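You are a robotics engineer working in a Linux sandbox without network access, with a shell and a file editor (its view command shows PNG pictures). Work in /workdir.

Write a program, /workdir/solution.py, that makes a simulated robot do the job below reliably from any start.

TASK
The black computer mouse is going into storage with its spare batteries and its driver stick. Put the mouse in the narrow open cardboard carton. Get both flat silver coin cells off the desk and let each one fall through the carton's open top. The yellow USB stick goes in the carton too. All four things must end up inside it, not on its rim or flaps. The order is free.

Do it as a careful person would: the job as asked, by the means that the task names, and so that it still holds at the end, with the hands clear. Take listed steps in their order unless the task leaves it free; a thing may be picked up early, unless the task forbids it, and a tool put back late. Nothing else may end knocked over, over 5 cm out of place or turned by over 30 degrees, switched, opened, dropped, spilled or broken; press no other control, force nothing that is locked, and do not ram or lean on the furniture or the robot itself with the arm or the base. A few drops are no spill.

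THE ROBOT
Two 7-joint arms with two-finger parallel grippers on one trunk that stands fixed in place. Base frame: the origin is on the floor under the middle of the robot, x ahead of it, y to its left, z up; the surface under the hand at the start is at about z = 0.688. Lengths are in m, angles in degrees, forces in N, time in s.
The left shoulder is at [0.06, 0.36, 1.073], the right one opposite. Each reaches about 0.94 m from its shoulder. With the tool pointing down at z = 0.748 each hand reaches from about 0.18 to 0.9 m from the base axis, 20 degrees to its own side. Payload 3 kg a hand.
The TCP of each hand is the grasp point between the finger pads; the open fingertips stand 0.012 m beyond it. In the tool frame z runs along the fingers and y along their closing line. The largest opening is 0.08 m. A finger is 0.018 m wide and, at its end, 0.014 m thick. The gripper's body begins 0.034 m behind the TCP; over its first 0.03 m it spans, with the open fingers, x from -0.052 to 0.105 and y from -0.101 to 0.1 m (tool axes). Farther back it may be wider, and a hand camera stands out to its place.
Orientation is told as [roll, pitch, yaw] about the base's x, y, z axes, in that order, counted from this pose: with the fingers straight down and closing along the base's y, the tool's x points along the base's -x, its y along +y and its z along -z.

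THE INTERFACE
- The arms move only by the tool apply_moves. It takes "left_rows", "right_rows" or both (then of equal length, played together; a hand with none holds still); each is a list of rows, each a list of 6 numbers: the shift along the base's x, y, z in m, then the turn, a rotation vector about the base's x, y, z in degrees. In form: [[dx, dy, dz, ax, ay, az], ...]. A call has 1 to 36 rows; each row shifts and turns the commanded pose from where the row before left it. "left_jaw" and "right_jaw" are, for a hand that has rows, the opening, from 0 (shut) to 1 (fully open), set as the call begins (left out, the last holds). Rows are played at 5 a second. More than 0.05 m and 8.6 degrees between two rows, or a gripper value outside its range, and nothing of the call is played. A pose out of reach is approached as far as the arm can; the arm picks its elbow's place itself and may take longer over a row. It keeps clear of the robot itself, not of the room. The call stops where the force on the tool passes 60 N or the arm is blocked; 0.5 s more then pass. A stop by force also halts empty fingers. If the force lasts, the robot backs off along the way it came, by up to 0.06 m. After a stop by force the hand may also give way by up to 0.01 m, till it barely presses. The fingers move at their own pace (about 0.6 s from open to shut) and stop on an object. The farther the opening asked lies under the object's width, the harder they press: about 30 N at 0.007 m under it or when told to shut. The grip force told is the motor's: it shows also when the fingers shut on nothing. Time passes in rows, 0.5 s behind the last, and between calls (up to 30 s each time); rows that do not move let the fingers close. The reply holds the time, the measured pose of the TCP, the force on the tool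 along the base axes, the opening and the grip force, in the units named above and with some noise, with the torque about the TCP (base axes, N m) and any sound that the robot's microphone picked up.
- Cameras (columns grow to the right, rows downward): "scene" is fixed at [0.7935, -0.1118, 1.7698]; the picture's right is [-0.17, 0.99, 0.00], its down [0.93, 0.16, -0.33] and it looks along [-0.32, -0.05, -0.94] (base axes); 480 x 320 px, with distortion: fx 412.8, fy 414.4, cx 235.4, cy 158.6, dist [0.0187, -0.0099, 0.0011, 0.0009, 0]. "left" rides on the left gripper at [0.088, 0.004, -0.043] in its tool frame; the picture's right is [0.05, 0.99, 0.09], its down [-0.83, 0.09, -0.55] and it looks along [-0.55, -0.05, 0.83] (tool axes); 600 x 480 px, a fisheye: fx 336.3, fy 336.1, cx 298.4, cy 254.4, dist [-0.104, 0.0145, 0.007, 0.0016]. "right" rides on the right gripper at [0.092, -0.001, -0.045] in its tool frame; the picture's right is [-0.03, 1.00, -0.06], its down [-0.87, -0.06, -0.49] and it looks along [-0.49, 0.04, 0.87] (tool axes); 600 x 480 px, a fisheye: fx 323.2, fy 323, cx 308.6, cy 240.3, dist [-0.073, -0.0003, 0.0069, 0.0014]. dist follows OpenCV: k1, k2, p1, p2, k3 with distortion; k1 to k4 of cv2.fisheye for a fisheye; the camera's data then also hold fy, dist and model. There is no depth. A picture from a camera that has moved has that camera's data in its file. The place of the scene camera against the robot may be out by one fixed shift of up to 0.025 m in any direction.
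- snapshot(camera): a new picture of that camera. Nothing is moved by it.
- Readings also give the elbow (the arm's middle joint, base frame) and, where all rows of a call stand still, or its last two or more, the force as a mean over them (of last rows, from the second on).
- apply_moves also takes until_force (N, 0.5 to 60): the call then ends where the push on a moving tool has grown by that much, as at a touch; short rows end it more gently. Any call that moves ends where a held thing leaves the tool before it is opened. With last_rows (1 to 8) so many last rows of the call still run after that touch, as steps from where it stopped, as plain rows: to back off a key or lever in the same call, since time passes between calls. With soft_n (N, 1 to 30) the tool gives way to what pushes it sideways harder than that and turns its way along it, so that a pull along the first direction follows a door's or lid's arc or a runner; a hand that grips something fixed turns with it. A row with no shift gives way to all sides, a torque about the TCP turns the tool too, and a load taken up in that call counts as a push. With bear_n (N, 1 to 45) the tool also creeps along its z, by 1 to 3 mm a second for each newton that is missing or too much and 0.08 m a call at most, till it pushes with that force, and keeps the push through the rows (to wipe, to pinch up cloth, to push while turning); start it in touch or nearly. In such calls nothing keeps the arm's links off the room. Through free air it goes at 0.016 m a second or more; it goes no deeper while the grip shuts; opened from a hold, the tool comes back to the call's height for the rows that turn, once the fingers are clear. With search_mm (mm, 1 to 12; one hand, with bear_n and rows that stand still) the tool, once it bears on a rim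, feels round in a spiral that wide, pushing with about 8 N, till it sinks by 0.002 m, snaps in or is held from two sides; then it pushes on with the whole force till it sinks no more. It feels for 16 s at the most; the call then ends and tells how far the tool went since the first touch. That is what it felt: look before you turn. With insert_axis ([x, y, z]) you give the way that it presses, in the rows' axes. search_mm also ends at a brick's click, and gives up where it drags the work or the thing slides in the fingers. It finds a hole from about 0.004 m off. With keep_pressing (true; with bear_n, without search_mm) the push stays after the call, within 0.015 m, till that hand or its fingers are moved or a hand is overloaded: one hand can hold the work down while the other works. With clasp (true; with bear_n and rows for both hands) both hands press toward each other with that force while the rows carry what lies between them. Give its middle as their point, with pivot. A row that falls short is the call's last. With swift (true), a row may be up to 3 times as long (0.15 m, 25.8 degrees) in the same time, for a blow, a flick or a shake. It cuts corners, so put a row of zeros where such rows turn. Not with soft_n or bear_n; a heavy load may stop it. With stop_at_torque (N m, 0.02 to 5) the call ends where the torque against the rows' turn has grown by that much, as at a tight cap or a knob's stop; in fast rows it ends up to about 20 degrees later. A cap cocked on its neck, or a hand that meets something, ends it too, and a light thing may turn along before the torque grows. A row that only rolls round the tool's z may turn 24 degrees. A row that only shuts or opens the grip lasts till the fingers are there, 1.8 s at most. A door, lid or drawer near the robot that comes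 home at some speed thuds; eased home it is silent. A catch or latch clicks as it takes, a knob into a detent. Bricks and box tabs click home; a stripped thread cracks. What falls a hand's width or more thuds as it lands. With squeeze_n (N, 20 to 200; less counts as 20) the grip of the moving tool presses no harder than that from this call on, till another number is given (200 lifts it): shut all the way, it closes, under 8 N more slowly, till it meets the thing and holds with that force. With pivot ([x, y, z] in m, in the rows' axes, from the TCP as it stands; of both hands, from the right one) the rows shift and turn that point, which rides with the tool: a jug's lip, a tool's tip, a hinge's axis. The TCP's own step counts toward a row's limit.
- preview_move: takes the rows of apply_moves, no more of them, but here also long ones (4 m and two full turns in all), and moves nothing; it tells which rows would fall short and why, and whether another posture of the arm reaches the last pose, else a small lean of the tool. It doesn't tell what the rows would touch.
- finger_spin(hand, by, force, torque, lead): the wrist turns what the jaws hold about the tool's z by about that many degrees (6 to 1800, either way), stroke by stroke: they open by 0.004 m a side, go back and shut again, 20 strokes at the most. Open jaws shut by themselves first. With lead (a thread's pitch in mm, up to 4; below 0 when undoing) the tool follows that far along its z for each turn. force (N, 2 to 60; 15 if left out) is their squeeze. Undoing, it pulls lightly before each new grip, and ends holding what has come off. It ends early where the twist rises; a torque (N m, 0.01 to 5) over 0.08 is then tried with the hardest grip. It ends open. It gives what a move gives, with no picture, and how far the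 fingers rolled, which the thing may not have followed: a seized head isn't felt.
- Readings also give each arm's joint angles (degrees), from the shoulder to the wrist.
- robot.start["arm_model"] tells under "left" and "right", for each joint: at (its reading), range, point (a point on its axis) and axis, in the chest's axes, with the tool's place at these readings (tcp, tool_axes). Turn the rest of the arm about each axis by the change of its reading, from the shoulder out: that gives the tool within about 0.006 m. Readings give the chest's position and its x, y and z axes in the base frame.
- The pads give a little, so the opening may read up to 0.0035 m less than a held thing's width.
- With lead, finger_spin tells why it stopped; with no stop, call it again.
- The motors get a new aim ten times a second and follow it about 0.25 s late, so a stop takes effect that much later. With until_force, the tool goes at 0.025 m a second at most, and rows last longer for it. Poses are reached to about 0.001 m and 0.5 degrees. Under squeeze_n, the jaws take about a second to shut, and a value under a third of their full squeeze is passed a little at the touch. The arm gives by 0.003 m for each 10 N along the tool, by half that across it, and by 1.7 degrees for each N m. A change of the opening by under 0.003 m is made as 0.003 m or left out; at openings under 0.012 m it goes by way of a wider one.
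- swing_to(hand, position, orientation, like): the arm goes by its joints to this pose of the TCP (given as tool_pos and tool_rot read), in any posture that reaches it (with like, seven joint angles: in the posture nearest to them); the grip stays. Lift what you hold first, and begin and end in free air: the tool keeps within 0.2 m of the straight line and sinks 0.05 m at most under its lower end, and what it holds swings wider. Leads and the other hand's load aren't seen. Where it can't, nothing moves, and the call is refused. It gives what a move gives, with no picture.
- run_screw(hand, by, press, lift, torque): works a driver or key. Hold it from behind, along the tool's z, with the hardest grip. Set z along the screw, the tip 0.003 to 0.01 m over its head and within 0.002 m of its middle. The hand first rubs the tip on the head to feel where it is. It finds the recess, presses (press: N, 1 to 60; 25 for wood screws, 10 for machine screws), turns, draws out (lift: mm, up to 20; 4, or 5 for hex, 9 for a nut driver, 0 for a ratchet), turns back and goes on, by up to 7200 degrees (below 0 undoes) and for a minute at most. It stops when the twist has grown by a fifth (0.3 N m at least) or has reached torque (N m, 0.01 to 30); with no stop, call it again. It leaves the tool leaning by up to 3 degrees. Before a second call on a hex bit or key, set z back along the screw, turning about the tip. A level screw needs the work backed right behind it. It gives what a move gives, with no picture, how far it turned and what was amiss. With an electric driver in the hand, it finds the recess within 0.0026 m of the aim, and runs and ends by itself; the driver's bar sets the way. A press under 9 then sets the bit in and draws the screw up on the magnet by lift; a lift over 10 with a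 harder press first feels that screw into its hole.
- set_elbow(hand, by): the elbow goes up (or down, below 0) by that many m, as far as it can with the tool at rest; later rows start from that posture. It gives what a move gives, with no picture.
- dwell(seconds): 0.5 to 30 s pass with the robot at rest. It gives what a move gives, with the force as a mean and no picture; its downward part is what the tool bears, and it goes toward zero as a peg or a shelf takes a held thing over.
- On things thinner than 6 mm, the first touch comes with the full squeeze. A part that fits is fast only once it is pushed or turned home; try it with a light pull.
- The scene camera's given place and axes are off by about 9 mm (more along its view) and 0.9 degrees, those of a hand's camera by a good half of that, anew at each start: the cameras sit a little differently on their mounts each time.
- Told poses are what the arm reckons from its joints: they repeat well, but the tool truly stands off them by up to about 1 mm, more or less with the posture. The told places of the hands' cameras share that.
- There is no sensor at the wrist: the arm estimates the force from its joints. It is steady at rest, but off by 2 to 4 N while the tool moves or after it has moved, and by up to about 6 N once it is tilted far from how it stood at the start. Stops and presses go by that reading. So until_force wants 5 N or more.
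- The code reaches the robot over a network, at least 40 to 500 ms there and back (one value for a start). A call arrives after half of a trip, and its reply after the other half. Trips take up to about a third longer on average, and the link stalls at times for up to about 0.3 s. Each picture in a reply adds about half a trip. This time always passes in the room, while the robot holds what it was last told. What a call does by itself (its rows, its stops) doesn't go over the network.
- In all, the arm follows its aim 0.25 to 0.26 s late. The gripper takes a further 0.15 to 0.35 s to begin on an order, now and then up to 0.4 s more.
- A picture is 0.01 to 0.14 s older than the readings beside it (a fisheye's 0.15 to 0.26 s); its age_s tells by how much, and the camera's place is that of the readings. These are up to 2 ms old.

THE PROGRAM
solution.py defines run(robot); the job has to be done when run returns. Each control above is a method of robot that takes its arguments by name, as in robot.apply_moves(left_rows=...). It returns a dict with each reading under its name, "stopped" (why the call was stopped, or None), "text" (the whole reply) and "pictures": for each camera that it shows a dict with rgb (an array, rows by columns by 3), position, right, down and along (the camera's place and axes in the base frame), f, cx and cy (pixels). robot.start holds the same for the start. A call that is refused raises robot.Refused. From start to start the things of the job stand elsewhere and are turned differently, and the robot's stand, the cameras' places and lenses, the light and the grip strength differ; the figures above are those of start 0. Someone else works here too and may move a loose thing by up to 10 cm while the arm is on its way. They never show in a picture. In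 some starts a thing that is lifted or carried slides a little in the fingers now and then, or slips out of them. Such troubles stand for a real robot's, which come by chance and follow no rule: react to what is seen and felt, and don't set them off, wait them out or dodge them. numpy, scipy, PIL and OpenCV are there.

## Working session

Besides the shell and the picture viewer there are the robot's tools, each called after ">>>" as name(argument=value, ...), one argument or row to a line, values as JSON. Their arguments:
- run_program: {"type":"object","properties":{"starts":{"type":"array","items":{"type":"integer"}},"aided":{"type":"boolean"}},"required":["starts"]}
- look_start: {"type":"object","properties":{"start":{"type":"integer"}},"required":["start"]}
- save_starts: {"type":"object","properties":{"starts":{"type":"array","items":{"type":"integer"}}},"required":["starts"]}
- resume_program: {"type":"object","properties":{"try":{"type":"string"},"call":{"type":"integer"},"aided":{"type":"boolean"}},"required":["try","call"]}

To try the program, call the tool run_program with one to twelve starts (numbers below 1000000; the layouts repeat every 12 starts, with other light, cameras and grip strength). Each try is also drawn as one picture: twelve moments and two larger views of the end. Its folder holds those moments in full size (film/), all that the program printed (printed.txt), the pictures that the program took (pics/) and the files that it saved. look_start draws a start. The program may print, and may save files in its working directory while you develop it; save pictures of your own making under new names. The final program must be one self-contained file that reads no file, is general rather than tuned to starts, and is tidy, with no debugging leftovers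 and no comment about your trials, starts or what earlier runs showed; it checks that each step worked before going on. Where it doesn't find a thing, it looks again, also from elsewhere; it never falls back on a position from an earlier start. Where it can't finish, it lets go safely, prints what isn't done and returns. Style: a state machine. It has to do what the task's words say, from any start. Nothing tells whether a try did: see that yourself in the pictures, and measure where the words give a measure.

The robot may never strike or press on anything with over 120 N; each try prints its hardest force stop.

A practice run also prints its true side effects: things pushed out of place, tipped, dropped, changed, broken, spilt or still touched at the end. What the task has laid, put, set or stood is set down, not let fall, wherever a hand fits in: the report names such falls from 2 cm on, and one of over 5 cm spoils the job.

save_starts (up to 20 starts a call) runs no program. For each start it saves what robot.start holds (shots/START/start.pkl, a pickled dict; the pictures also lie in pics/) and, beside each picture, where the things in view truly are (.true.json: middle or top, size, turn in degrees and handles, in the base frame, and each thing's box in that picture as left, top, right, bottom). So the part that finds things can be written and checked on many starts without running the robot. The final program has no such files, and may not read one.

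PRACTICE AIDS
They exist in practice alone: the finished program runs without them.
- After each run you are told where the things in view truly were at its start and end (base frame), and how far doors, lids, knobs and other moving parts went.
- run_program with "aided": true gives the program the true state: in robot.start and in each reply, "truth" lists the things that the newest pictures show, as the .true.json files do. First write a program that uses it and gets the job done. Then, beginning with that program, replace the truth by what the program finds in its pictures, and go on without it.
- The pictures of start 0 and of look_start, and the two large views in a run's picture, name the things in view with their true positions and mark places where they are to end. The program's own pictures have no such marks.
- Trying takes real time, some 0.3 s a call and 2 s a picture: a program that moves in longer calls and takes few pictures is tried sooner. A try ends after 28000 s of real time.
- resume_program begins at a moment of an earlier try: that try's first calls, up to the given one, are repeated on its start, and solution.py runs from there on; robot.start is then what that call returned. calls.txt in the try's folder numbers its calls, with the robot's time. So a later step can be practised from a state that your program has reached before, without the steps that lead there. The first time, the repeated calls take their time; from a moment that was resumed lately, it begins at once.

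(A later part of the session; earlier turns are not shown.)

```bash
cd /workdir && cat dev/src/45_place.py
```

```text
# ---------------------------------------------------------------- the workplace

Lead = namedtuple("Lead", "thing score")


class CartonMoved(Setback):
    """The carton has to be found anew."""


class Workplace:
    """What is known of the desk and of what stands on it, and the means to get about and to look there."""

    # places of the TCP for an overview (x, outward y, outward yaw, pitch); the last is where a hand waits
    STATIONS = ((0.5, 0.44, -35, 12), (0.55, 0.22, 0, 22), (0.53, 0.04, 35, 4), (0.42, 0.4, 10, 0))

    def __init__(self, robot):
        self.robot = robot
        readings = dict(robot.start)
        self.hands = [Hand(name, robot, readings) for name in HANDS]
        self.overview_height = float(np.mean([hand.pose.p[2] for hand in self.hands]))
        self.desk = self.overview_height - 0.45         # a first guess, till it is measured
        self.carton = None
        self.floor_shade = 0.0                          # how light the carton's floor was at the last look
        self.clutter = self.tall_clutter = self.monitor = np.zeros((0, 3))
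        self.survey = Survey()
        for hand in self.hands:
            self.survey.add(hand.view(robot.start), self.desk)

    # ---- getting about

    def other(self, hand):
        return self.hands[1 - self.hands.index(hand)]

    def hand_for(self, place):
        return min(self.hands, key=lambda hand: gap(hand.arm.shoulder, place + 0.15 * Y))

    @property
    def packing_hand(self):
        return self.hand_for(self.carton.pose.p)

    @property
    def cruise_height(self):
        return self.carton.top + 0.05

    def room(self, *things, give=(0, 0, 0)):
        """The obstacles, with these things among them and with the carton shifted by as much as it may give."""
        fixed = [self.carton.surface(0.004) + give, self.monitor] if self.carton else []
        return Room(self.desk, np.vstack(fixed + [thing.points for thing in things]),
                    np.vstack([self.clutter, self.tall_clutter]))

    def bare_places(self):
        """Bare places on the desk, each with a cost for its edge or other things nearby and for a long reach."""
        places, cloud = plane_grid((0.58, 0.06), 0.24, 0.04, self.desk).reshape(-1, 3), self.survey.cloud
        on_desk = cloud[(np.abs(cloud - [0, -0.1, self.desk + 0.015]) < (np.inf, 0.5, 0.02)).all(1)]
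        outward = np.array([level(way) for way in range(155, 206, 5)]).T
        to_edge = (np.percentile(on_desk @ outward, 96, axis=0) - places @ outward).min(1)
        to_things = cKDTree(np.vstack([self.clutter, self.carton.points])[:, :2]).query(places[:, :2], 6)[0][:, -1]
        reach = np.array([max(gap(hand.arm.shoulder, place) for hand in self.hands) for place in places])
        shortfalls = np.maximum([0.07 - to_edge, 0.12 - to_things, reach - 0.74], 0)
        bare = (to_edge > -0.01) & (to_things > 0.045)
        return list(zip(places[bare], (1000, 800, 500) @ shortfalls[:, bare]))

    def plan(self, hand, options, where, rooms=None):
        """The best of the routes in the first of the rooms that has a free one."""
        options = list(options)
        for room in rooms or [self.room(self.other(hand))]:
            route = best_route(hand.arm, options, room, hand.boxes)
            if route.poses:
                return route
        raise Setback(f"the {hand.name} hand finds no free way {where}")

    def plan_meeting(self, giver, taker):
        """Routes of both hands to where the mouse changes hands: nose up, and if possible low over a bare place."""
        room, cruise, costs, meetings = self.room(), self.cruise_height + 0.05, [], []
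        for (place, cost), height, yaw in itertools.product(self.bare_places(), (0.15, 0.22, cruise - self.desk),
                                                            (65, 90, 115)):
            costs.append(cost + 250 * height + 0.2 * abs(yaw - 90))
            meetings.append(Pose(place + height * Z, turn(Z, taker.side * yaw) @ turn(Y, -45) @ held_over(giver)))
        held, grip = giver.load.pose.inverse(), nose_grip(giver)
        offers = [way_in(meeting @ held, 0.11, cruise) for meeting in meetings]
        fetches = [way_in(meeting @ grip, 0.08, cruise, MAX_OPENING) for meeting in meetings]
        for hand, routes in ((giver, offers), (taker, fetches)):
            spare = hand.arm.solve([route.poses[-1] for route in routes], np.zeros(len(routes)))[1]
            costs = np.where(spare > 3, costs, np.inf)
        best, least = None, np.inf
        for k in np.argsort(costs):
            if costs[k] >= least:
                break
            fetch = best_route(taker.arm, [fetches[k]], room, taker.boxes)
            offer = best_route(giver.arm, [offers[k]] if costs[k] + fetch.cost < least else [], room, giver.boxes)
            if costs[k] + fetch.cost + offer.cost < least:
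                best, least = (offer, fetch), costs[k] + fetch.cost + offer.cost
        if not best:
            raise Setback("the hands find no place to meet")
        log("   meeting", round(least), round(best[0].cost), round(best[1].cost), best[1].poses[-1].p - self.desk * Z, round(heading(best[0].poses[-1].R[:, 2])))
        return best

    def best_way(self, hand, posture):
        """The chain of postures to that one which keeps clearest of the room, and its cost."""
        room, rated = self.room(self.other(hand)), []
        for way in hand.arm.ways(hand.posture, posture):
            fine = np.linspace(way[:-1], way[1:], 12)[1:].reshape(-1, 7)
            cost = room.hand_cost(hand.arm.poses(fine), hand.boxes()) + 0.6 * room.arm_costs(hand.arm, fine).max()
            rated.append((way, cost + 10 * len(rated)))
        return min(rated, key=lambda pair: pair[1])

    def go_to_station(self, hand, x, y, yaw, pitch, shift=(0, 0, 0)):
        pose = Pose([x, hand.side * y, self.overview_height], downward(hand.side * yaw, pitch)).shifted(shift)
        if np.linalg.norm(hand.pose.step_to(pose) * [1, 1, 1, 0.001, 0.001, 0.001]) > 0.01:
            hand.swing_along(self.best_way(hand, hand.arm.solve([pose], [0])[0][0])[0], pose)

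    def park(self, hand):
        """Takes a hand out of the other's way, to where it has the carton in sight."""
        x, y, yaw, pitch = self.STATIONS[-1]
        if self.carton:
            yaw, pitch = hand.side * heading(self.carton.pose.p - [x - 0.1, hand.side * y, 0]), -15
        self.go_to_station(hand, x, y, yaw, pitch)

    def travel(self, hand, route):
        """Goes to the start of a route, by way of the waiting place if the direct way is not free."""
        way, cost = self.best_way(hand, route.posture)
        if cost > 70:
            self.park(hand)
            way, cost = self.best_way(hand, route.posture)
        if cost > 100:
            raise Setback(f"the way of the {hand.name} hand is not free")
        hand.swing_along(way, route.poses[0])

    # ---- looking

    def look(self, hand):
        hand.call("dwell", seconds=0.5)
        return self.survey.correct(hand.view(self.robot.snapshot(camera=hand.name)))

    def look_round(self, hand, target, offsets):
        """Pictures of the target from these offsets, as far as the camera gets there or near."""
        self.park(self.other(hand))
        room, views = self.room(self.other(hand)), []
        for offset in offsets:
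            route = best_route(hand.arm, viewing_options(hand, target + offset, target), room, hand.boxes)
            if route.poses:
                self.travel(hand, route)
                views.append(self.past_hands(self.look(hand)))
        return views

    def past_hands(self, view):
        """The view without the other hand and without what the hands hold."""
        for hand in self.hands:
            if hand.load:
                view = view.without(hand.pose.out(hand.load.points))
            if hand.name != view.hand and view.sees(hand.pose.p):
                view = view.without(hand.pose.out(np.vstack([box_corners(*box) for box in hand.boxes()])))
        return view

    def take_overview(self, shift):
        views = []
        for hand in self.hands:
            self.park(hand)
        for hand, station in itertools.product(self.hands, self.STATIONS):
            self.go_to_station(hand, *station, shift)
            views.append(self.look(hand))
        return views

    def look_round_carton(self, first):
        ring = [0.13 * level(first + angle) + 0.38 * Z for angle in (0, 90, 180, 270)]
        return self.look_round(self.packing_hand, self.carton.pose.p, ring)

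    # ---- making sense of the pictures

    def measure(self, views):
        """Calibrates the cameras, then finds the desk, the carton and whatever else stands about."""
        for view in views:
            self.survey.add(view, self.desk)
        self.survey.adjust()
        views, cloud = self.survey.views, self.survey.cloud
        if desk_height(cloud) is None:
            raise Setback("the desk is not to be seen")
        self.desk = desk_height(cloud)
        for view in views:
            self.hands[HANDS.index(view.hand)].lens = view.tool.inverse() @ view.pose
        carton = find_carton(views, self.desk, (0.7, 0.25), 0.4) or find_carton(views, self.desk, (0.7, -0.25), 0.4)
        if not carton:
            raise Setback("the carton is not to be seen")
        clutter = np.vstack([raised_points([view for view in views if view.pose.p[1] * side > -0.1],
                                           [0.65, 0.39 * side], 0.4, self.desk) for side in (1, -1)])
        self.carton, self.clutter = carton, clutter[~carton.covers(clutter, 0.025)]
        self.monitor = monitor_points(views, self.desk, carton.scale)

    def find(self, kind, views, centre, half, least):
        """Leads to things of a kind that lie on the bare desk outside the carton, the best first."""
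        views = [view.without(self.carton.points) for view in views]
        leads = []
        for thing, score in kind.find(views, centre, half, self.desk, self.carton.scale) if views else []:
            raised = (np.linalg.norm((self.clutter - thing.pose.p)[:, :2], axis=1) < 0.02).sum() > 3
            if score > least and not self.carton.covers(thing.pose.p) and (kind is Mouse or not raised):
                leads.append(Lead(thing, score))
        return sorted(leads, key=lambda lead: -lead.score)

    def map_round_mouse(self, mouse, views):
        """Adds the tall things that hang over the mouse's own place, such as a microphone, to the obstacles."""
        views = views + [view for view in self.survey.views if view.hand == views[0].hand]
        self.tall_clutter = dark_hull(views, mouse.pose.p, self.desk)

    def clear_place(self, mouse):
        """Takes the mouse itself from the obstacles."""
        self.clutter = self.clutter[(np.abs(mouse.own(self.clutter)[:, :2]) > (0.07, 0.048)).any(1)]
        self.tall_clutter = self.tall_clutter[np.linalg.norm(self.tall_clutter - mouse.pose.p, axis=1) > 0.11]

    def check_carton(self, *views):
        """Makes sure that the pictures show the carton in its known place, if they show that place."""
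        gains = [prominence(self.carton, [view]) for view in map(self.past_hands, views)
                 if view.sees(self.carton.points).mean() > 0.5]
        log("   carton support", np.round(gains, 2))
        if gains and np.mean(gains) < 0.125:
            raise CartonMoved("the carton is no longer where it was")

    def locate_carton(self, aside):
        """Looks for the carton round the place where it was, from so many degrees aside of the shoulder."""
        hand, known = self.packing_hand, self.carton
        toward = heading(hand.arm.shoulder - known.pose.p) + hand.side * aside
        offsets = [0.22 * level(toward + swing) + 0.38 * Z for swing in (-50, 0, 50)]
        views = self.look_round(hand, known.place(0.09 * Z), offsets) + [self.past_hands(self.look(self.other(hand)))]
        carton = find_carton(views, self.desk, known.pose.p, 0.2, [known.scale])
        if not carton:
            raise CartonMoved("the carton is not to be seen")
        self.carton, self.clutter = carton, self.clutter[~carton.covers(self.clutter, 0.025)]

    def look_into_carton(self):
        """Counts what is to be seen on the carton's floor. The mouse shows by darkening it."""
        above = (self.cruise_height + 0.07 - self.desk) * Z - 0.005 * self.carton.pose.R[:, 1]
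        contents = Counter()
        for view in self.look_round(self.packing_hand, self.carton.pose.p, [above]):
            carton = refine_carton(self.carton, [view], 0.001, (20, 12, 6, 4, 3, 2))
            floor = carton.place(plane_grid((0, 0), 1, 0.05, 0.003) * [0.062, 0.028, 1])
            colours = cv2.blur(view.colours(floor)[0] / view.white, (5, 3)) + 0.004
            warmth, shade = np.log(colours[..., 0] / colours[..., 2]), colours.mean(2)
            cells = Cell.find_rims([view], carton.pose.p, 0.09, self.desk + 0.003, carton.scale)
            contents[Cell] = sum(1 for cell, score in cells if score > 0.66 and carton.covers(cell.pose.p))
            contents[Stick] = int(np.mean(warmth > np.median(warmth) + 0.5) > 0.025)
            contents[Mouse] = int(np.mean(shade < 0.7 * self.floor_shade) > 0.3 and edge_support(carton, [view]) > 0.5)
            log("   inside", contents[Cell], np.round([np.mean(warmth > np.median(warmth) + 0.5), np.mean(shade < 0.7 * self.floor_shade), edge_support(carton, [view])], 3))
            self.floor_shade = shade
        return contents

    def refit_load(self, holder, *views):
        """Corrects the mouse's place in the fingers by what the views show, and gives it as it is in the room."""
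        held, fits = holder.load.carried(holder.pose), []
        for x, z, tilt in itertools.product((0, -0.008), (0, -0.008), (0, -0.2, 0.2)):
            fit = fit_shape(Mouse(held.pose.nudged([x, 0, z, 0, tilt, 0]), held.scale), views,
                            [0.004, 0.001, 0.004, 0.02, 0.1, 0.02, 0.002], (14, 9, 5, 3))
            fits.append((fit, edge_support(fit, views)))
            if fits[-1][1] > 0.66:
                break
        mouse, support = max(fits, key=lambda pair: pair[1])
        if support > 0.5:
            holder.load = mouse.carried(holder.pose.inverse())
        log("   refit", mouse.place([0, 0, .0185]), round(np.degrees(np.arccos(mouse.pose.R[2, 2]))), np.round(mouse.pose.into(holder.pose.p) * 1e3), round(support, 2), len(fits))
        return holder.load.carried(holder.pose)
```

```bash
cd /workdir && cat dev/src/40_hand.py dev/src/30_room.py
```

```text
# ---------------------------------------------------------------- moving the hands

class Setback(Exception):
    """A step did not work out as planned."""


def rows_between(start, end, speed):
    """Rows for a straight move that starts and ends softly."""
    step = start.step_to(end)
    size = max(np.linalg.norm(step[:3]) / (speed / 5), np.linalg.norm(step[3:]) / min(8, 3 + 30 * speed), 0.1)
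    count = int(np.ceil(size + 2 * min(1, size)))
    pace = np.minimum(np.minimum(np.arange(count) + 1, count - np.arange(count)), 3)
    return np.outer(pace / pace.sum(), step)


class Hand:
    """One arm with its gripper. Both hands share the dict of latest readings."""

    def __init__(self, name, robot, readings):
        self.name, self.robot, self.readings = name, robot, readings
        chest = Pose(readings["chest position"], np.transpose(readings["chest axes"]))
        self.arm = Kinematics(readings["arm_model"][name], chest)
        self.side = float(np.sign(self.arm.shoulder[1]))
        self.lens = self.pose.inverse() @ self.view(readings).pose
        self.load = None            # the held thing, placed in the tool frame
        self.lost = None            # a thing that has slipped out, where it left the fingers
        self.way_back = []          # poses that lead back to free air, the nearest last

    def reading(self, key):
        return np.array(self.readings[f"{self.name}_{key}"], float)

    @property
    def pose(self):
        lean = Rotation.from_euler("xyz", self.reading("tool_rot"), degrees=True)
        return Pose(self.reading("tool_pos"), lean.as_matrix() @ TOOL_DOWN)

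    @property
    def width(self):
        return float(self.reading("width"))

    @property
    def posture(self):
        return self.reading("joint angles")

    def view(self, reply):
        return View(self.name, reply["pictures"][self.name], self.pose, self.width)

    def boxes(self, opening=None):
        """The bare hand at that opening; without one, the hand as it is now, with its load."""
        boxes = hand_boxes(self.width if opening is None else opening, self.lens.p)
        if opening is None and self.load:
            return np.vstack([boxes, [(self.load.points.min(0), self.load.points.max(0))]])
        return boxes

    @property
    def points(self):
        """Points on the arm, the hand and its load."""
        centres, radii = self.arm.links(self.posture[None])
        balls = centres[0] + radii[:, None] * unit(list(itertools.product((-1, 0, 1), repeat=3)))[:, None]
        return np.vstack([balls.reshape(-1, 3)] + [self.pose.out(box_edges(*box)) for box in self.boxes()])

    def call(self, control, **arguments):
        """Runs one of the robot's controls and gives the reason why it stopped, if it did."""
        try:
            self.readings.update(getattr(self.robot, control)(**arguments))
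        except self.robot.Refused as refusal:
            return f"refused: {refusal}"
        self.check_grip()
        return self.readings["stopped"]

    def check_grip(self):
        if not self.load:
            return
        gone = "left the tool" in (self.readings["stopped"] or "")
        if gone or self.width < 0.6 * self.load.GRIP_RANGE[0] * self.load.scale:
            self.lost, self.load = self.load.carried(self.pose), None
            raise Setback(f"the {self.lost.NAME} slipped out of the fingers")

    def check_arrival(self, target, stopped, tolerance=0.004):
        step = self.pose.step_to(target)
        if np.linalg.norm(step[:3]) > tolerance or np.linalg.norm(step[3:]) > 750 * tolerance:
            raise Setback(f"the {self.name} hand fell short of its aim ({stopped or 'out of reach'})")

    def play(self, rows, opening=None, **options):
        if opening is not None:
            options[f"{self.name}_jaw"] = float(np.clip(opening / MAX_OPENING, 0, 1))
        for first in range(0, len(rows), 36):
            options[f"{self.name}_rows"] = np.asarray(rows[first:first + 36]).tolist()
            stopped = self.call("apply_moves", **options)
            if stopped:
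                return stopped
        return None

    def move(self, target, speed=0.2, opening=None, **options):
        return self.play(np.vstack([rows_between(self.pose, target, speed), np.zeros(6)]), opening, **options)

    def reach(self, target, speed, opening=None, **options):
        self.check_arrival(target, self.move(target, speed, opening, **options))

    def follow(self, poses, speed, opening=None, **options):
        """Leaves free air through these poses and remembers the way back."""
        for pose in poses:
            self.way_back.append(self.pose)
            self.reach(pose, speed, opening, **options)

    def swing_along(self, postures, target):
        """Swings through a chain of postures to the target; a piece that is refused is done in rows."""
        for posture, pose in zip(postures[1:], self.arm.poses(postures)[1:-1] + [target]):
            lean = Rotation.from_matrix(pose.R @ TOOL_DOWN).as_euler("xyz", degrees=True)
            stopped = self.call("swing_to", hand=self.name, position=pose.p.tolist(), orientation=lean.tolist(),
                                like=posture.tolist())
            if stopped and stopped.startswith("refused"):
                stopped = self.move(pose)
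            self.check_arrival(pose, stopped, 0.004 if pose is target else 0.03)

    def back_out(self):
        """Returns to free air along the way that it came."""
        path = [self.pose] + [pose for pose in reversed(self.way_back) if pose.p[2] > self.pose.p[2] + 0.002]
        if path[1:]:
            self.play(np.vstack([rows_between(a, b, np.clip(1.5 * np.linalg.norm(b.p - a.p), 0.04, 0.15))
                                 for a, b in zip(path, path[1:])]))
        self.way_back = []

    def set_opening(self, opening, **options):
        self.play(np.zeros((6, 6)), opening, **options)

    def grip(self, thing, squeeze):
        """Shuts on a thing and checks the hold by the opening."""
        opening = self.width
        self.set_opening(0, squeeze_n=squeeze)
        if not thing.GRIP_RANGE[0] < self.width / thing.scale < thing.GRIP_RANGE[1]:
            self.set_opening(opening)
            raise Setback(f"the {self.name} hand missed the {thing.NAME}")
        self.load = thing.carried(self.pose.inverse())

    def let_go(self, opening):
        self.load = None
        self.set_opening(opening)

    def put_down(self, depth):
        """Lowers the load till it touches, by that much at most, lets go and gives it as it then lies."""
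        self.way_back.append(self.pose)
        self.move(self.pose.shifted(-depth * Z), 0.02, until_force=5)
        thing = self.load.carried(self.pose)
        self.let_go(min(self.width + 0.02, MAX_OPENING))
        self.back_out()
        return thing


# ---------------------------------------------------------------- obstacles

def raised_points(views, centre, half, desk):
    """Plane-sweep stereo: the tops of low things, where at least three views agree on an edge."""
    cell, coarse, window = 0.002, 8, (7, 7)
    greys = [np.dstack([np.sqrt(cv2.GaussianBlur(v.rgb.mean(2, dtype=np.float32), (0, 0), 0.8) + 10), v.valid])
             for v in views]
    heights, layers = np.arange(-0.012, 0.075, 0.004), []
    for height in heights:
        grid = plane_grid(centre, half, cell * coarse, desk + height)
        total = squares = count = 0
        for view, grey in zip(views, greys):
            uv = cv2.resize(view.project(grid).astype(np.float32), None, fx=coarse, fy=coarse)
            value, seen = cv2.split(cv2.remap(grey, uv, None, cv2.INTER_LINEAR))
            seen = (cv2.blur(seen, window) > 0.99).astype(np.float32)
            value -= cv2.blur(value, window)
            value *= seen / np.sqrt(cv2.blur(value ** 2, window) + 0.2 ** 2)
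            total, squares, count = total + value, squares + value ** 2, count + seen
        layers.append((cv2.blur(total ** 2 - squares, window) / np.maximum(count * (count - 1), 7))[::3, ::3])
    best = np.argmax(layers, 0)
    sure = (np.max(layers, 0) > 0.6) & (heights[best] > 0.014) & (best < len(heights) - 1)
    rows, cols = np.nonzero(ndimage.binary_opening(sure, np.ones((2, 2))))
    corner = grid[0, 0, :2] - (coarse - 1) / 2 * cell
    return np.c_[corner + 3 * cell * np.c_[rows, cols], desk + heights[best[rows, cols]]]


def dark_hull(views, centre, desk):
    """Space carving: the skin of the tall black things round a place, which no view can see through."""
    cell = 0.006
    space = np.array([plane_grid(centre, 0.22, cell, z) for z in desk + np.arange(0.075, 0.31, cell)])
    dark, sightings = np.ones(space.shape[:3], bool), 0
    for view in views:
        uv = view.project(space)
        seen = bilinear(view.valid, uv) > 0.99
        shade = cv2.medianBlur((view.rgb / view.white).max(2), 3)
        dark &= ~seen | (bilinear(shade, uv) < 0.3)
        sightings = sightings + seen
    solid = ndimage.binary_opening(dark & (sightings >= 4), np.ones((3, 3, 3)))
    return space[solid & ~ndimage.binary_erosion(solid)]


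def monitor_points(views, desk, scale):
    """Points all over the monitor, which is found as an upright rectangle that is brighter than its surroundings."""
    middle, half = 0.238 * scale * Z, np.array([0, 0.266, 0.152]) * scale
    border = np.array([(0, *pair) for pair in itertools.product(np.linspace(-1, 1, 5), repeat=2) if 1 in np.abs(pair)])
    probes = np.array([middle + border * (half + margin) for margin in (-0.018, 0.018)])
    places, yaws = plane_grid((0.9, -0.4), 0.4, 0.016, desk)[10:-10].reshape(-1, 3), range(-27, 28, 3)
    points = places[:, None, None, None] + np.array([probes @ turn(Z, yaw).T for yaw in yaws])
    score = 0
    for view in views:
        glow = cv2.blur(view.rgb.min(2) / np.float32(255), (5, 5)) ** 2
        values = bilinear(np.dstack([glow, view.valid]), view.project(points))
        score = score - (np.diff(values[..., 0], axis=2)[:, :, 0] * values[..., 1].min(2)).sum(2)
    place, yaw = np.unravel_index(score.argmax(), score.shape)
    sheet = np.array(list(itertools.product((0, 1), np.linspace(-1, 1, 40), np.linspace(-1, 1, 25))))
    return Pose(places[place], turn(Z, yaws[yaw])).out(middle + sheet * (half + 0.02))


def between(poses, spacing):
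    """The poses along the straight pieces of a path, from its end back to its start."""
    yield poses[-1]
    for a, b in zip(poses[::-1], poses[-2::-1]):
        step = a.step_to(b)
        count = 1 + int((np.linalg.norm(step[:3]) + 0.002 * np.linalg.norm(step[3:])) / spacing)
        yield from (a.stepped(step * (k + 1) / count) for k in range(count))


def box_distances(pose, boxes, points, reach=0.02):
    """Each point's distance from the nearest of the boxes that ride on a pose, up to the reach."""
    local = pose.into(points)
    near = ((local > boxes[:, 0].min(0) - reach) & (local < boxes[:, 1].max(0) + reach)).all(1)
    outside = np.maximum(np.maximum(boxes[:, 0] - local[near, None], local[near, None] - boxes[:, 1]), 0)
    distances = np.full(len(points), reach)
    distances[near] = np.minimum(np.sqrt((outside ** 2).sum(2).min(1)), reach)
    return distances


class Room:
    """What the robot keeps clear of: the desk, exactly known shapes and roughly seen points.

    Its costs grow as the clearance shrinks, and are infinite at a collision."""

    def __init__(self, desk, exact, rough):
        self.desk, self.exact, self.rough = desk, exact, rough
        self.tree = cKDTree(np.vstack([exact, rough]))

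    def hand_cost(self, poses, boxes):
        corners = np.vstack([box_corners(*box) for box in boxes[FINGER_BOXES:]])
        exact, rough, lowest = 0.02, np.full(len(self.rough), 0.02), 0.02
        for pose in poses:
            lowest = min(lowest, pose.out(corners)[:, 2].min() - self.desk)
            exact = min(exact, box_distances(pose, boxes, self.exact).min(initial=1))
            if min(lowest, exact) < 0.002:
                return np.inf
            rough = np.minimum(rough, box_distances(pose, boxes, self.rough))
        if (rough == 0).sum() > 60:
            return np.inf
        return (80 * (1 - exact / 0.02) ** 3 + 40 * (1 - lowest / 0.02) ** 3
                + 10 * np.sqrt(((1 - rough / 0.02) ** 3).sum()))

    def arm_costs(self, arm, postures):
        centres, radii = arm.links(postures)
        clear = np.minimum(self.tree.query(centres, distance_upper_bound=0.12)[0], centres[..., 2] - self.desk - 0.02)
        clear = (clear - radii).min(1)
        return np.where(clear < -0.01, np.inf, 100 * np.maximum(1 - clear / 0.045, 0) ** 2)


# ---------------------------------------------------------------- planning

Route = namedtuple("Route", "cost poses opening posture", defaults=(None, None, None))
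SWIVELS = (0, -25, 25, -45, 45, -60, 60)


def best_route(arm, options, room, boxes):
    """The cheapest of the routes that the arm can follow without a collision, with its first posture.

    boxes gives the hand's shape for an opening."""
    options = sorted(options, key=lambda option: option.cost)
    best = Route(np.inf)
    for first in range(0, len(options), 40):
        batch = [option for option in options[first:first + 40] if option.cost < best.cost]
        if not batch:
            break
        ends = [option.poses[k] for option in batch for _ in SWIVELS for k in (0, -1)]
        postures, slack = arm.solve(ends, np.tile(np.repeat(SWIVELS, 2), len(batch)))
        for option, q, spare in zip(batch, postures.reshape(len(batch), -1, 2, 7),
                                    slack.reshape(len(batch), -1, 2).min(2)):
            usable = (spare > 3) & (np.abs(q[:, 0, 3:] - q[:, 1, 3:]).max(1) < 80)
            if not usable.any() or option.cost >= best.cost:
                continue
            way = np.linspace(q[:, 0], q[:, 1], 7)
            costs = (np.where(usable, option.cost, np.inf) + 0.3 * np.abs(SWIVELS) + 2 * np.maximum(15 - spare, 0)
                     + room.arm_costs(arm, way.reshape(-1, 7)).reshape(7, -1).max(0))
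            if costs.min() < best.cost:
                total = costs.min() + room.hand_cost(between(option.poses, 0.015), boxes(option.opening))
                if total < best.cost:
                    best = option._replace(cost=total, posture=q[costs.argmin(), 0])
    return best


def downward(yaw, pitch=0.0, roll=0.0):
    """Tool axes with the fingers down. The camera stands opposite the yaw; a pitch above zero raises it."""
    return turn(Z, yaw) @ turn(X, roll) @ turn(Y, pitch) @ TOOL_DOWN


def viewing_options(hand, eye, target):
    """Poses in which the camera faces the target from the eye's place or from nearer the shoulder.

    The hand had best stay over the target or the near edge of the desk: beyond are a monitor and a wall shelf."""
    for yaw, pitch, back in itertools.product(range(-180, 180, 30), (-25, -10, 5, 20), (0, 0.05, 0.1, 0.16)):
        R, place = downward(yaw, pitch), eye + back * unit(hand.arm.shoulder + 0.2 * Z - eye)
        pose = Pose(place - R @ hand.lens.p, R)
        askew = np.degrees(np.arccos(unit(target - place) @ R @ hand.lens.R @ unit([0, -0.15, 1])))
        astray = max(min(gap(pose.p, target) - 0.04, pose.p[0] - 0.55), 0)
        if askew < 28:
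            yield Route(askew + 0.15 * abs(yaw) + 1000 * back + 800 * astray, [pose])


def pinch_options(thing, cruise):
    """Routes down to a flat thing; leaning fingers meet it with their lowest corner."""
    narrow = thing.WIDTH * thing.scale + 0.014
    if isinstance(thing, Cell):
        grips = [(yaw, 0, narrow) for yaw in np.arange(-180, 180, 7.5)]
    else:
        along = heading(thing.pose.R[:, 0])
        grips = [(along + yaw, roll, narrow) for yaw in (0, 180) for roll in (0, 5, -5)]
        grips += [(along + yaw, 0, MAX_OPENING) for yaw in (90, -90)]
    for (yaw, roll, opening), pitch in itertools.product(grips, (0, 8, -8, 15, -15, 22, -21, -25, -28, -31, 30, -34, 38)):
        R = downward(yaw, pitch, roll)
        corner = np.array([-np.clip(pitch / 20, -1, 1) * (PAD_HALF - 0.002), 0, TIP])
        drop = np.abs(R[2]) @ [PAD_HALF, opening / 2 + 0.008, TIP]
        goal = Pose(thing.pose.p - R @ corner, R).at_height(thing.pose.p[2] + drop)
        near, middle = goal @ Pose(-0.03 * Z), goal @ Pose(-0.09 * Z)
        cost = abs(pitch) + 4 * abs(roll) + 0.03 * abs(wrap(yaw)) + 1000 * (opening - narrow)
        yield Route(cost, [middle.at_height(cruise), middle, near, goal], opening)


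def waist_options(mouse, cruise):
    """Routes down to a grip across the mouse: at the rear of its buttons or, if it is overturned, by its sole's rim."""
    overturned = mouse.pose.R[2, 2] < 0
    over = turn(X, 180 * overturned)
    grip = [Mouse.BUTTONS[0] * mouse.scale + 0.002, 0, 0.002 if overturned else 0.012 * mouse.scale + TIP]
    up, inward = mouse.pose.R @ over @ Z, unit([-0.2, -np.sign(mouse.pose.p[1]), 0])
    for yaw, pitch, roll, aside in itertools.product((0, 180), (0, 8, -8, 16), (0, 3, -3), (0, 0.06)):
        goal = mouse.pose @ Pose(grip, over @ downward(yaw, pitch, roll))
        near, middle = goal.shifted(0.035 * up), goal.shifted(0.09 * up + aside * inward)
        cost = abs(pitch) + 5 * abs(roll) + 50 * aside + yaw
        yield Route(cost, [middle.at_height(cruise), middle, near, goal], MAX_OPENING)


def held_over(giver):
    """The half turn about its length of a mouse that is held from below, else no turn."""
    return turn(X, 180 * (giver.load.pose.R[2, 2] > 0))


def nose_grip(giver):
    """The second hand's grip in the held mouse's frame: from the nose, just short of the first hand's fingers."""
    mouse = giver.load
    pads = mouse.pose.into(box_corners(*giver.boxes()[0]))
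    return Pose([pads[:, 0].max() + 0.0035 + TIP, 0, 0.019 * mouse.scale], held_over(giver) @ downward(180, -90))


def way_in(goal, run_up, cruise, opening=None):
    """The route that comes down from the cruising height and ends with a run along the fingers."""
    before = goal @ Pose(-run_up * Z)
    return Route(0, [before.at_height(max(cruise, before.p[2])), before, goal], opening)


def lowest_clear_pose(pose, up, boxes, points, margin):
    """The pose to which the hand can come down along a line without nearing the points."""
    local, way = pose.into(points)[:, None], np.where(np.abs(up @ pose.R) < 1e-6, 1e-6, up @ pose.R)
    a, b = (local - boxes[:, 0] + margin) / way, (local - boxes[:, 1] - margin) / way
    first, last = np.minimum(a, b).max(2), np.maximum(a, b).min(2)
    return pose.shifted(up * last[first < last].max(initial=0))


def release_options(carton, hand):
    """Routes that lower the hand's load into the carton as deep as the hand fits.

    A long load that leans goes in slantwise, along a line through the middle of the mouth."""
    opening = min(hand.width + 0.009, MAX_OPENING)
    load, boxes = hand.load.points, hand.boxes(opening)
    rim = np.linspace(CARTON_EDGES[:, 0], CARTON_EDGES[:, 1], 3).reshape(-1, 3)
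    rim = carton.place(np.unique(rim[rim[:, 2] > Carton.RIM - 0.001], axis=0))
    mouth = np.array([Carton.FLAP[0], Carton.TUCK[1], Carton.FLAP[2]]) * carton.scale - 0.001
    for yaw, forward, along in itertools.product(range(0, 360, 15), (-8, 0, 8, 16, 28), range(-40, 41, 8)):
        R = turn(Y, along) @ turn(X, forward) @ downward(yaw)
        spread = load @ R.T
        heights = spread[:, 2]
        slant = np.array([np.tan(np.radians(0.55 * along)) * (np.ptp(heights) > 0.07), 0, 1])
        shadow = spread - spread[:, 2:] * slant
        play = (mouth - np.ptp(shadow, axis=0) / 2)[:2].min()
        if play < 0.002:
            continue
        in_mouth = Pose(mouth[2] * Z - (shadow.min(0) + shadow.max(0)) / 2, R)
        on_floor = carton.pose @ in_mouth.shifted((0.015 - heights.min() - mouth[2]) * slant)
        up = carton.pose.R @ slant
        goal = lowest_clear_pose(on_floor, up, boxes, rim, 0.007)
        above = goal.shifted(up * max(carton.top + 0.02 - heights.min() - goal.p[2], 0.03))
        fall, behind_lid = goal.p[2] + heights.mean() - carton.pose.p[2], max(R[1, 0], 0)
        cost = 1000 * fall + 200 * max(1 - play / 0.016, 0) ** 2 + np.hypot(forward, along) + 30 * behind_lid
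        yield Route(cost, [above, goal], opening)


def set_down_options(hand, places, cruise):
    """Routes that lay the hand's load flat on one of the places, each of which comes with a cost."""
    opening, load = min(hand.width + 0.02, MAX_OPENING), hand.load.points
    pitch = min(range(-30, 46, 3), key=lambda pitch: np.ptp(load @ downward(0, pitch)[2]))
    under = -(load @ downward(0, pitch)[2]).min()
    for (place, cost), yaw in itertools.product(places, range(-180, 180, 45)):
        R = downward(yaw, pitch)
        goal = Pose(place - R @ load.mean(0), R).at_height(place[2] + under)
        askew = abs(heading(R @ hand.load.pose.R[:, 0]))
        yield Route(cost + 0.2 * askew, [goal.at_height(cruise + under), goal], opening)
```

```bash
cd /workdir && cat dev/inject.py; cat dev/lg.sh; cat dev/log.py; wc -l runs/020*/log.txt
```

```text
# ======== dev fault injection
PLAN=PLAN_HERE
RNG=[]
def rng():
    if not RNG: RNG.append(np.random.default_rng(int(SHOTS[0][1]['rgb'].sum())%99991))
    return RNG[0]
def drop(h):
    log('INJECT drop'); h.robot.apply_moves(**{h.name+'_rows':[[0]*6]*5,h.name+'_jaw':1.0}); h.set_opening(0)
_back=Hand.back_out
def back_out(h):
    if isinstance(h.load,Mouse) and PLAN and h.way_back:
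        nose=h.load.pose.R[2,0]<-.8
        if PLAN[0]=='lift' and not nose:
            PLAN.pop(0); h.move(h.way_back[1],.08); h.move(h.pose.shifted(rng().uniform(.03,.15)*Z),.1); drop(h)
        elif PLAN[0]=='taker' and nose:
            PLAN.pop(0); h.move(h.way_back[1],.08); h.move(h.pose.shifted(rng().uniform(.0,.08)*Z),.1); drop(h)
        elif PLAN[0]=='over' and nose:
            PLAN.pop(0); h.move(h.way_back[1],.08); R=h.pose.R
            if h.load.carried(h.pose).pose.R[2,2]>0: h.move(Pose(h.pose.p+.09*R[:,2]*[1,1,0],R@turn(Y,80)),.1)
            drop(h)
    _back(h)
Hand.back_out=back_out
def _shift(name):
    g=getattr(Job,'do_'+name)
    def f(job):
        if PLAN and PLAN[0]=='carton_'+name:
            PLAN.pop(0); c=job.place.carton; d=rng().uniform(.03,.1)*level(rng().uniform(-100,100)); log('INJECT carton',d)
            job.place.carton=Carton(Pose(c.pose.p+d,turn(Z,rng().uniform(-20,20))@c.pose.R),c.scale)
        return g(job)
    setattr(Job,'do_'+name,f)
_shift('pick'); _shift('release')
# lg.sh run from to : log lines of calls from..to
awk -v a=$2 -v b=$3 '{n=substr($2,2)+0; if(n>=a&&n<=b)print}' /workdir/runs/$1/log.txt | grep -v "snap\|== do_ch" | sed -e "s/array//g" -e 's/  */ /g' -e 's/stopped in row/SR/' -e 's/np.float64//' | cut -c1-${4:-150}


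# ======== dev logging
import pickle, time, traceback
np.set_printoptions(precision=4,suppress=True,linewidth=250)
LOG=[]; SHOTS=[]; LAST={}; TRUE={}
NAMES={'mouse':'M','open game pad carton':'K','old coin cell':'O','coin cell':'C','usb stick':'U'}
_print=print
def log(*a): LOG.append('%6.1f #%d '%(LAST.get('time',0),LAST.get('n',0))+' '.join(str(x) for x in a))
def print(*a): log('PRINT',*a); _print(*a)
def rp(p): return '%s%s'%(np.round(p.p,3).tolist(),np.round(Rotation.from_matrix(p.R@TOOL_DOWN).as_euler('xyz',degrees=True)).astype(int).tolist())
class Spy:
    def __init__(s,r): s._r=r; s.start=r.start; s.Refused=r.Refused; LAST.update({k:v for k,v in r.start.items() if k not in('pictures','truth','arm_model')}); LAST['n']=0; s._truth(r.start); [SHOTS.append((h,r.start['pictures'][h],dict(LAST),r.start.get('truth'))) for h in HANDS]
    def _truth(s,r):
        for t in r.get('truth') or []:
            if t['name'] in NAMES:
                c=np.array(t['centre']); rel=[c]+[Pose(LAST[h+'_tool_pos'],Rotation.from_euler('xyz',LAST[h+'_tool_rot'],degrees=True).as_matrix()@TOOL_DOWN).into(c) for h in HANDS]
                o=TRUE.get(t['name']); TRUE[t['name']]=rel
                near=[i for i in (1,2) if np.linalg.norm(rel[i])<.07]
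                if o is None or min(np.abs(o[i]-rel[i]).max() for i in [0]+near)>.0016: log('   TRUE',NAMES[t['name']],t['centre'],t['yaw'],t['tilt'],*[(HANDS[i-1],np.round(o[i]*1e3) if o else '',np.round(rel[i]*1e3)) for i in near])
    def __getattr__(s,n):
        def f(**k):
            LAST['n']+=1
            try: r=getattr(s._r,n)(**k)
            except s.Refused as e:
                LAST['n']-=1; log('  REFUSED',n,str(e)[:50],np.round(k.get('like',0)),LAST.get(k.get('hand','left')+'_joint angles')); raise
            if n=='snapshot':
                SHOTS.append((k['camera'],r['pictures'][k['camera']],dict(LAST),r.get('truth'))); log('  snap',len(SHOTS)-1,k['camera']); s._truth(r)
            else:
                LAST.update({a:v for a,v in r.items() if a not in('pictures','truth')})
                h=k.get('hand') or ('left' if 'left_rows' in k else 'right')
                heard=[l for l in r['text'].split('\n') if 'heard' in l]
                if n!='dwell' or heard or r['stopped']:
                    log(' ',n[:5],h[0],r[h+'_tool_pos'],np.round(r[h+'_tool_rot']).astype(int).tolist(),'w',r[h+'_width'],'F',r[h+'_wrist_force'],(r['stopped'] or '')[:90],heard or '')
                s._truth(r)
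            return r
        return f
def _wrap(cls,name,show):
    g=getattr(cls,name)
    def f(*a,**k):
        if name.startswith('do_'): log('==',name)
        t=time.process_time(); r=g(*a,**k)
        if show: log('   >',name,show(r,*a),'%.1fs'%(time.process_time()-t))
        return r
    setattr(cls,name,f)
for n in dir(Job):
    if n.startswith('do_'): _wrap(Job,n,None)
for cls in [c for c in list(globals().values()) if isinstance(c,type) and c.__name__ in('Job','Scene','Workplace')]:
    if hasattr(cls,'find'): _wrap(cls,'find',lambda r,s,kind,*a:(kind.NAME,[(np.round(t.pose.p[:2],4).tolist(),round(heading(t.pose.R[:,0])),round(float(sc),2)) for t,sc in sorted(r,key=lambda x:-x[1])[:4]]))
    if hasattr(cls,'plan'): _wrap(cls,'plan',lambda r,*a:(round(r.cost),rp(r.poses[-1]),r.opening and round(r.opening,3),np.round(r.posture).astype(int).tolist()))
def run(robot):
    job=None
    try:
        job=Job(Spy(robot)); job.run()
    finally:
        sc=getattr(job,'place',job)
        if sc is not None and sc.carton is not None: log('desk',sc.desk,'carton',sc.carton.place([0,0.0047,0.0965]),heading(sc.carton.pose.R[:,0]),sc.carton.scale,'cpu',time.process_time())
        open('log.txt','w').write('\n'.join(LOG)+'\n'); pickle.dump(SHOTS,open('shots.pkl','wb'))
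        if sc is not None and sc.carton is not None: pickle.dump(dict(mount=sc.survey.mount,desk=sc.desk,carton=(sc.carton.pose.p,sc.carton.pose.R,sc.carton.scale),clutter=sc.clutter,tall=sc.tall_clutter),open('state.pkl','wb'))
   651 runs/020_start27/log.txt
   527 runs/020_start28/log.txt
   564 runs/020_start29/log.txt
   752 runs/020_start7/log.txt
  2494 total
```

```bash
cd /workdir && grep -n "==\|INJECT\|PRINT" runs/020_start29/log.txt | grep -v do_choose | cut -c1-120 | head -70; grep "TRUE [CO]" runs/020_start29/log.txt | cut -c1-170
```

```text
6:   0.0 #0 == do_survey
32:  41.0 #28 == do_inspect
43:  86.4 #38 INJECT carton [0.066  0.0374 0.    ]
44:  86.4 #38 == do_pick
50:  92.0 #43 PRINT pick: the carton is no longer where it was
51:  92.0 #43 == do_recover
52:  92.0 #43 == do_find_carton
64: 111.4 #57 == do_recover
66: 111.4 #57 == do_inspect
74: 131.7 #64 == do_pick
91: 163.0 #82 INJECT carton [ 0.0331 -0.0497  0.    ]
92: 163.0 #82 == do_release
100: 173.5 #89 PRINT release: the carton is no longer where it was
101: 173.5 #89 == do_recover
102: 173.5 #89 == do_find_carton
106: 177.5 #91 PRINT find_carton: the coin cell slipped out of the fingers
107: 177.5 #91 == do_recover
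108: 177.5 #91 == do_find_carton
119: 195.5 #104 == do_recover
120: 195.5 #104 == do_verify
127: 214.6 #109 == do_inspect
136: 226.5 #117 == do_pick
157: 262.7 #137 == do_release
171: 282.9 #148 == do_verify
177: 289.0 #152 == do_inspect
184: 299.3 #159 == do_pick
202: 332.8 #176 PRINT pick: the coin cell slipped out of the fingers
203: 332.8 #176 == do_recover
205: 334.8 #177 == do_inspect
212: 344.6 #184 == do_pick
228: 375.1 #201 == do_release
242: 396.4 #212 == do_verify
248: 401.1 #216 == do_inspect
256: 411.9 #223 == do_search
299: 492.8 #273 == do_inspect
320: 541.1 #297 == do_pick
338: 577.3 #314 == do_hand_over
359: 618.8 #333 INJECT drop
363: 623.9 #335 PRINT hand_over: the mouse slipped out of the fingers
364: 623.9 #335 == do_recover
366: 627.3 #336 == do_inspect
386: 663.5 #358 == do_inspect
401: 695.6 #376 == do_pick
420: 732.8 #393 == do_hand_over
442: 774.5 #414 INJECT drop
446: 779.4 #416 PRINT hand_over: the mouse slipped out of the fingers
447: 779.4 #416 == do_recover
449: 781.0 #417 == do_inspect
469: 817.5 #439 == do_inspect
485: 851.8 #458 == do_pick
504: 890.1 #476 == do_hand_over
527: 926.0 #498 == do_release
537: 937.7 #505 PRINT release: the mouse has shifted in the fingers
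538: 937.7 #505 == do_recover
539: 937.7 #505 == do_release
556: 959.9 #516 == do_verify
561: 963.3 #519 == do_finish
   0.0 #0    TRUE O [0.628, 0.127, 0.728] 20.0 0
   0.0 #0    TRUE C [0.553, 0.082, 0.728] -100.0 0
 177.5 #91    TRUE C [0.76, 0.17, 0.728] -170.0 0
 328.5 #175    TRUE O [0.628, 0.125, 0.728] 20.0 0 ('left', array([ 8.,  2., 11.]), array([ 7., -0., 12.]))
 332.8 #176    TRUE O [0.587, 0.138, 0.728] 30.0 0
 390.4 #208    TRUE O [0.734, 0.13, 0.854] -98.0 13 ('left', array([ 7., -0., 11.]), array([ 7.,  0., 13.]))
 394.4 #211    TRUE O [0.759, 0.085, 0.74] -28.0 90
 957.3 #515    TRUE O [0.762, 0.091, 0.732] 53.0 0
```

```bash
cd /workdir && grep -n -B6 -A8 "PRINT find_carton" runs/020_start28/log.txt | cut -c1-190 | head -60; tail -1 runs/020_start28/log.txt
```

```text
93- 147.1 #84   snap 26 right
94- 147.1 #84    carton support [ 0.02 -0.1 ]
95- 147.1 #84 PRINT release: the carton is no longer where it was
96- 147.1 #84 == do_recover
97- 147.1 #84 == do_find_carton
98- 148.8 #85   swing l [0.7944, 0.3304, 1.1515] [3, -4, -49] w 0.0199 F [1.1, 0.4, 2.1] stopped (left hand): the force on the tool passed its limit at 78 N (the readings are from 
99: 148.8 #85 PRINT find_carton: the left hand fell short of its aim (stopped (left hand): the force on the tool passed its limit at 78 N (the readings are from after the stop); the commande
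100- 148.8 #85 == do_recover
101- 148.8 #85 == do_find_carton
102- 150.3 #86   swing l [0.7284, 0.3515, 1.2493] [0, -10, -30] w 0.0199 F [2.1, -0.7, 0.4]  
103- 151.4 #88   snap 27 left
104- 154.1 #89   swing l [0.709, 0.2658, 1.2494] [0, -10, 30] w 0.0199 F [0.4, 0.3, -0.2]  
105- 155.2 #91   snap 28 left
106- 157.0 #92   swing l [0.7305, 0.2187, 1.2372] [-4, -2, 60] w 0.0199 F [-0.3, -0.5, -0.2]  
107- 159.4 #93   swing l [0.7508, 0.1715, 1.2245] [0, 5, 90] w 0.0199 F [0.2, -0.1, 1.2]  
 806.0 #482 desk 0.794348434564429 carton [0.7787 0.2445 0.9074] 67.3892735688172 1.170707748048374 cpu 106.347394839
```

```bash
cd /workdir && sh dev/lg.sh 020_start28 76 86 220; sh dev/lg.sh 020_start29 82 140 170; ls runs/020_start28 runs/020_start28/film
```

```text
 131.5 #76 apply l [0.5029, 0.1944, 0.8068] [0, 0, 0] w 0.0361 F [0.8, 1.0, 2.0] SR 9 (left hand): the force on the tool changed by as much as was asked; the c 
 134.5 #77 apply l [0.5033, 0.1946, 0.8072] [0, 0, 0] w 0.0202 F [1.2, -0.1, -0.5] 
 139.1 #78 apply l [0.5034, 0.1931, 1.0724] [0, 0, 0] w 0.0202 F [-0.9, -0.3, -1.1] 
 139.1 #78 INJECT carton [0.0462 0.0457 0. ]
 139.1 #78 == do_release
 139.1 #78 > plan (209, '[0.832, 0.287, 0.956][8, 2, -31]', 0.029, [7, 50, 0, 45, -8, 83, -23]) 0.9s
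 142.1 #79 swing l [0.6693, 0.2391, 1.0641] [4, 0, -15] w 0.0199 F [-0.5, -1.1, 1.1] 
 144.5 #80 swing l [0.835, 0.2853, 1.057] [8, 2, -30] w 0.0199 F [1.1, 0.2, 2.1] 
 147.1 #84 carton support [ 0.02 -0.1 ]
 147.1 #84 PRINT release: the carton is no longer where it was
 147.1 #84 == do_recover
 147.1 #84 == do_find_carton
 148.8 #85 swing l [0.7944, 0.3304, 1.1515] [3, -4, -49] w 0.0199 F [1.1, 0.4, 2.1] stopped (left hand): the force on the tool passed its limit at 78 N (the readings are from 
 148.8 #85 PRINT find_carton: the left hand fell short of its aim (stopped (left hand): the force on the tool passed its limit at 78 N (the readings are from after the stop); the commanded pose is now the measured one)
 148.8 #85 == do_recover
 148.8 #85 == do_find_carton
 150.3 #86 swing l [0.7284, 0.3515, 1.2493] [0, -10, -30] w 0.0199 F [2.1, -0.7, 0.4] 
 163.0 #82 apply l [0.5522, 0.0818, 0.9824] [0, 0, 0] w 0.0178 F [-2.0, 0.8, -1.2] 
 163.0 #82 INJECT carton [ 0.0331 -0.0497 0. ]
 163.0 #82 == do_release
 163.0 #82 > plan (168, '[0.769, 0.084, 0.853][8, -27, -128]', 0.027, [15, 49, 0, 61, 29, 76, -120]) 0.8s
 166.1 #83 swing l [0.6245, 0.0828, 0.9777] [-9, -3, -42] w 0.0178 F [0.1, 1.3, -1.0] 
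 168.3 #84 swing l [0.6977, 0.0836, 0.9716] [-9, -16, -83] w 0.0178 F [-0.9, 1.7, 1.0] 
 170.4 #85 swing l [0.7694, 0.0838, 0.9672] [8, -27, -128] w 0.0178 F [-1.9, 1.1, 0.1] 
 173.5 #89 carton support [-0.01 0.03]
 173.5 #89 PRINT release: the carton is no longer where it was
 173.5 #89 == do_recover
 173.5 #89 == do_find_carton
 176.0 #90 swing l [0.7591, 0.1417, 1.0698] [-2, -18, -93] w 0.0178 F [0.0, -0.7, -1.9] 
 177.5 #91 swing l [0.7569, 0.1669, 1.1154] [-2, -14, -78] w 0.0 F [-1.0, 1.3, -0.9] stopped (left hand): the held thing left the tool; the commanded pose is now the meas
 177.5 #91 TRUE C [0.76, 0.17, 0.728] -170.0 0
 177.5 #91 PRINT find_carton: the coin cell slipped out of the fingers
 177.5 #91 == do_recover
 177.5 #91 == do_find_carton
 179.9 #92 swing l [0.5695, 0.159, 1.1486] [0, 5, -120] w 0.0 F [0.0, 1.8, 1.4] 
 183.8 #95 swing l [0.5963, 0.1284, 1.1564] [5, 2, -80] w 0.0 F [-2.4, 0.2, -0.4] 
 185.8 #96 swing l [0.6232, 0.0971, 1.166] [6, -5, -40] w 0.0 F [-1.7, 0.4, -0.2] 
 187.8 #97 swing l [0.6503, 0.066, 1.1739] [0, -10, 0] w 0.0 F [-2.3, 0.0, 1.1] 
 192.4 #100 swing l [0.6874, -0.008, 1.1735] [0, -10, 60] w 0.0 F [-1.2, 0.9, -0.6] 
 195.5 #104 carton found 0.84 0.45 [0.7316 0.1244 0.8277] 156
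 195.5 #104 == do_recover
 195.5 #104 == do_verify
 208.7 #105 swing l [0.7035, 0.0142, 1.1082] [12, -6, 10] w 0.0 F [-0.5, 1.0, 2.8] 
 211.0 #106 swing l [0.7195, 0.0359, 1.0421] [14, 9, -39] w 0.0 F [1.3, -1.0, 2.2] 
 213.3 #107 swing l [0.7348, 0.058, 0.9757] [0, 20, -90] w 0.0 F [-1.0, -1.7, 2.4] 
 214.6 #109 inside 0 [0. 0. 0.742]
 214.6 #109 == do_inspect
 217.4 #110 swing l [0.6871, 0.0055, 0.9884] [6, 9, -44] w 0.0 F [-2.0, 0.6, -0.1] 
 219.5 #111 swing l [0.6394, -0.0478, 0.9991] [0, 5, 0] w 0.0 F [-1.0, -0.3, 1.6] 
 223.3 #114 swing l [0.6537, -0.036, 0.9876] [-5, 9, 45] w 0.0 F [-1.5, -1.1, 2.1] 
 225.2 #115 swing l [0.6668, -0.024, 0.9766] [0, 20, 90] w 0.0 F [-1.4, -0.2, 0.6] 
 226.5 #117 > find ('USB stick', [([0.6254, -0.0312], 76, 0.87)]) 0.0s
 226.5 #117 > find ('coin cell', [([0.6273, 0.1262], 0, 0.95)]) 0.1s
 226.5 #117 == do_pick
 226.5 #117 > plan (3, '[0.625, -0.031, 0.738][0, 0, -104]', (0.032), [35, 29, 0, 91, 0, 60, -69]) 0.1s
 229.3 #118 swing l [0.6555, -0.0255, 0.978] [-11, 10, 40] w 0.0 F [-1.2, 0.8, 0.1] 
 231.3 #119 swing l [0.6462, -0.0273, 0.9795] [-10, -1, -7] w 0.0 F [-0.5, -1.3, -1.1] 
 233.4 #120 swing l [0.6353, -0.0296, 0.9804] [-3, -4, -56] w 0.0 F [-3.1, 1.4, -0.1] 
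 235.5 #121 swing l [0.6252, -0.031, 0.9814] [0, 0, -104] w 0.0 F [0.6, 1.1, -2.5] 
 238.6 #125 carton support [0.54]
 242.0 #126 apply l [0.6254, -0.0314, 0.8281] [0, 0, -104] w 0.0318 F [0.9, 0.1, 1.2] 
 243.3 #128 carton support []
 245.1 #130 stick yellow 1.0 36
 248.1 #131 apply l [0.6251, -0.031, 0.7687] [0, 0, -104] w 0.0318 F [-0.1, 0.7, 2.3] 
 249.4 #133 stick yellow 1.0 36
 252.6 #134 apply l [0.6261, -0.0308, 0.7455] [0, 0, -104] w 0.0318 F [-0.6, 0.2, 1.5] 
 255.5 #135 apply l [0.6256, -0.031, 0.7388] [0, 0, -104] w 0.0318 F [0.0, 1.0, 0.6] SR 10 (left hand): the force on the tool changed by as much as was asked; the 
 257.9 #136 apply l [0.6256, -0.031, 0.7388] [0, 0, -104] w 0.017 F [0.0, 1.0, 0.4] 
 262.7 #137 apply l [0.6252, -0.0313, 0.9814] [0, 0, -104] w 0.017 F [-0.6, -0.3, -1.1] 
 262.7 #137 == do_release
 262.7 #137 > plan (199, '[0.736, 0.133, 0.877][25, -14, -177]', 0.026, [12, 39, 0, 78, 29, 72, -173]) 0.4s
 265.4 #138 swing l [0.6797, 0.0501, 0.9767] [6, -13, -139] w 0.0166 F [-1.2, -1.7, 0.9] 
 265.4 #138 TRUE U [0.684, 0.052, 0.965] 132.0 75 ('left', ([7., 0., 8.]), ([ 7., 0., 11.]))
 267.6 #139 swing l [0.7357, 0.1322, 0.9724] [25, -14, -176] w 0.0166 F [-0.2, 1.0, 2.5] 
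runs/020_start28:
calls.txt
film
film.png
log.txt
pics
printed.txt
shots.pkl
solution.py
state.pkl

runs/020_start28/film:
00_0s.png
01_24s.png
02_72s.png
03_122s.png
04_155s.png
05_208s.png
06_260s.png
07_324s.png
08_401s.png
09_553s.png
10_684s.png
11_806s.png
```

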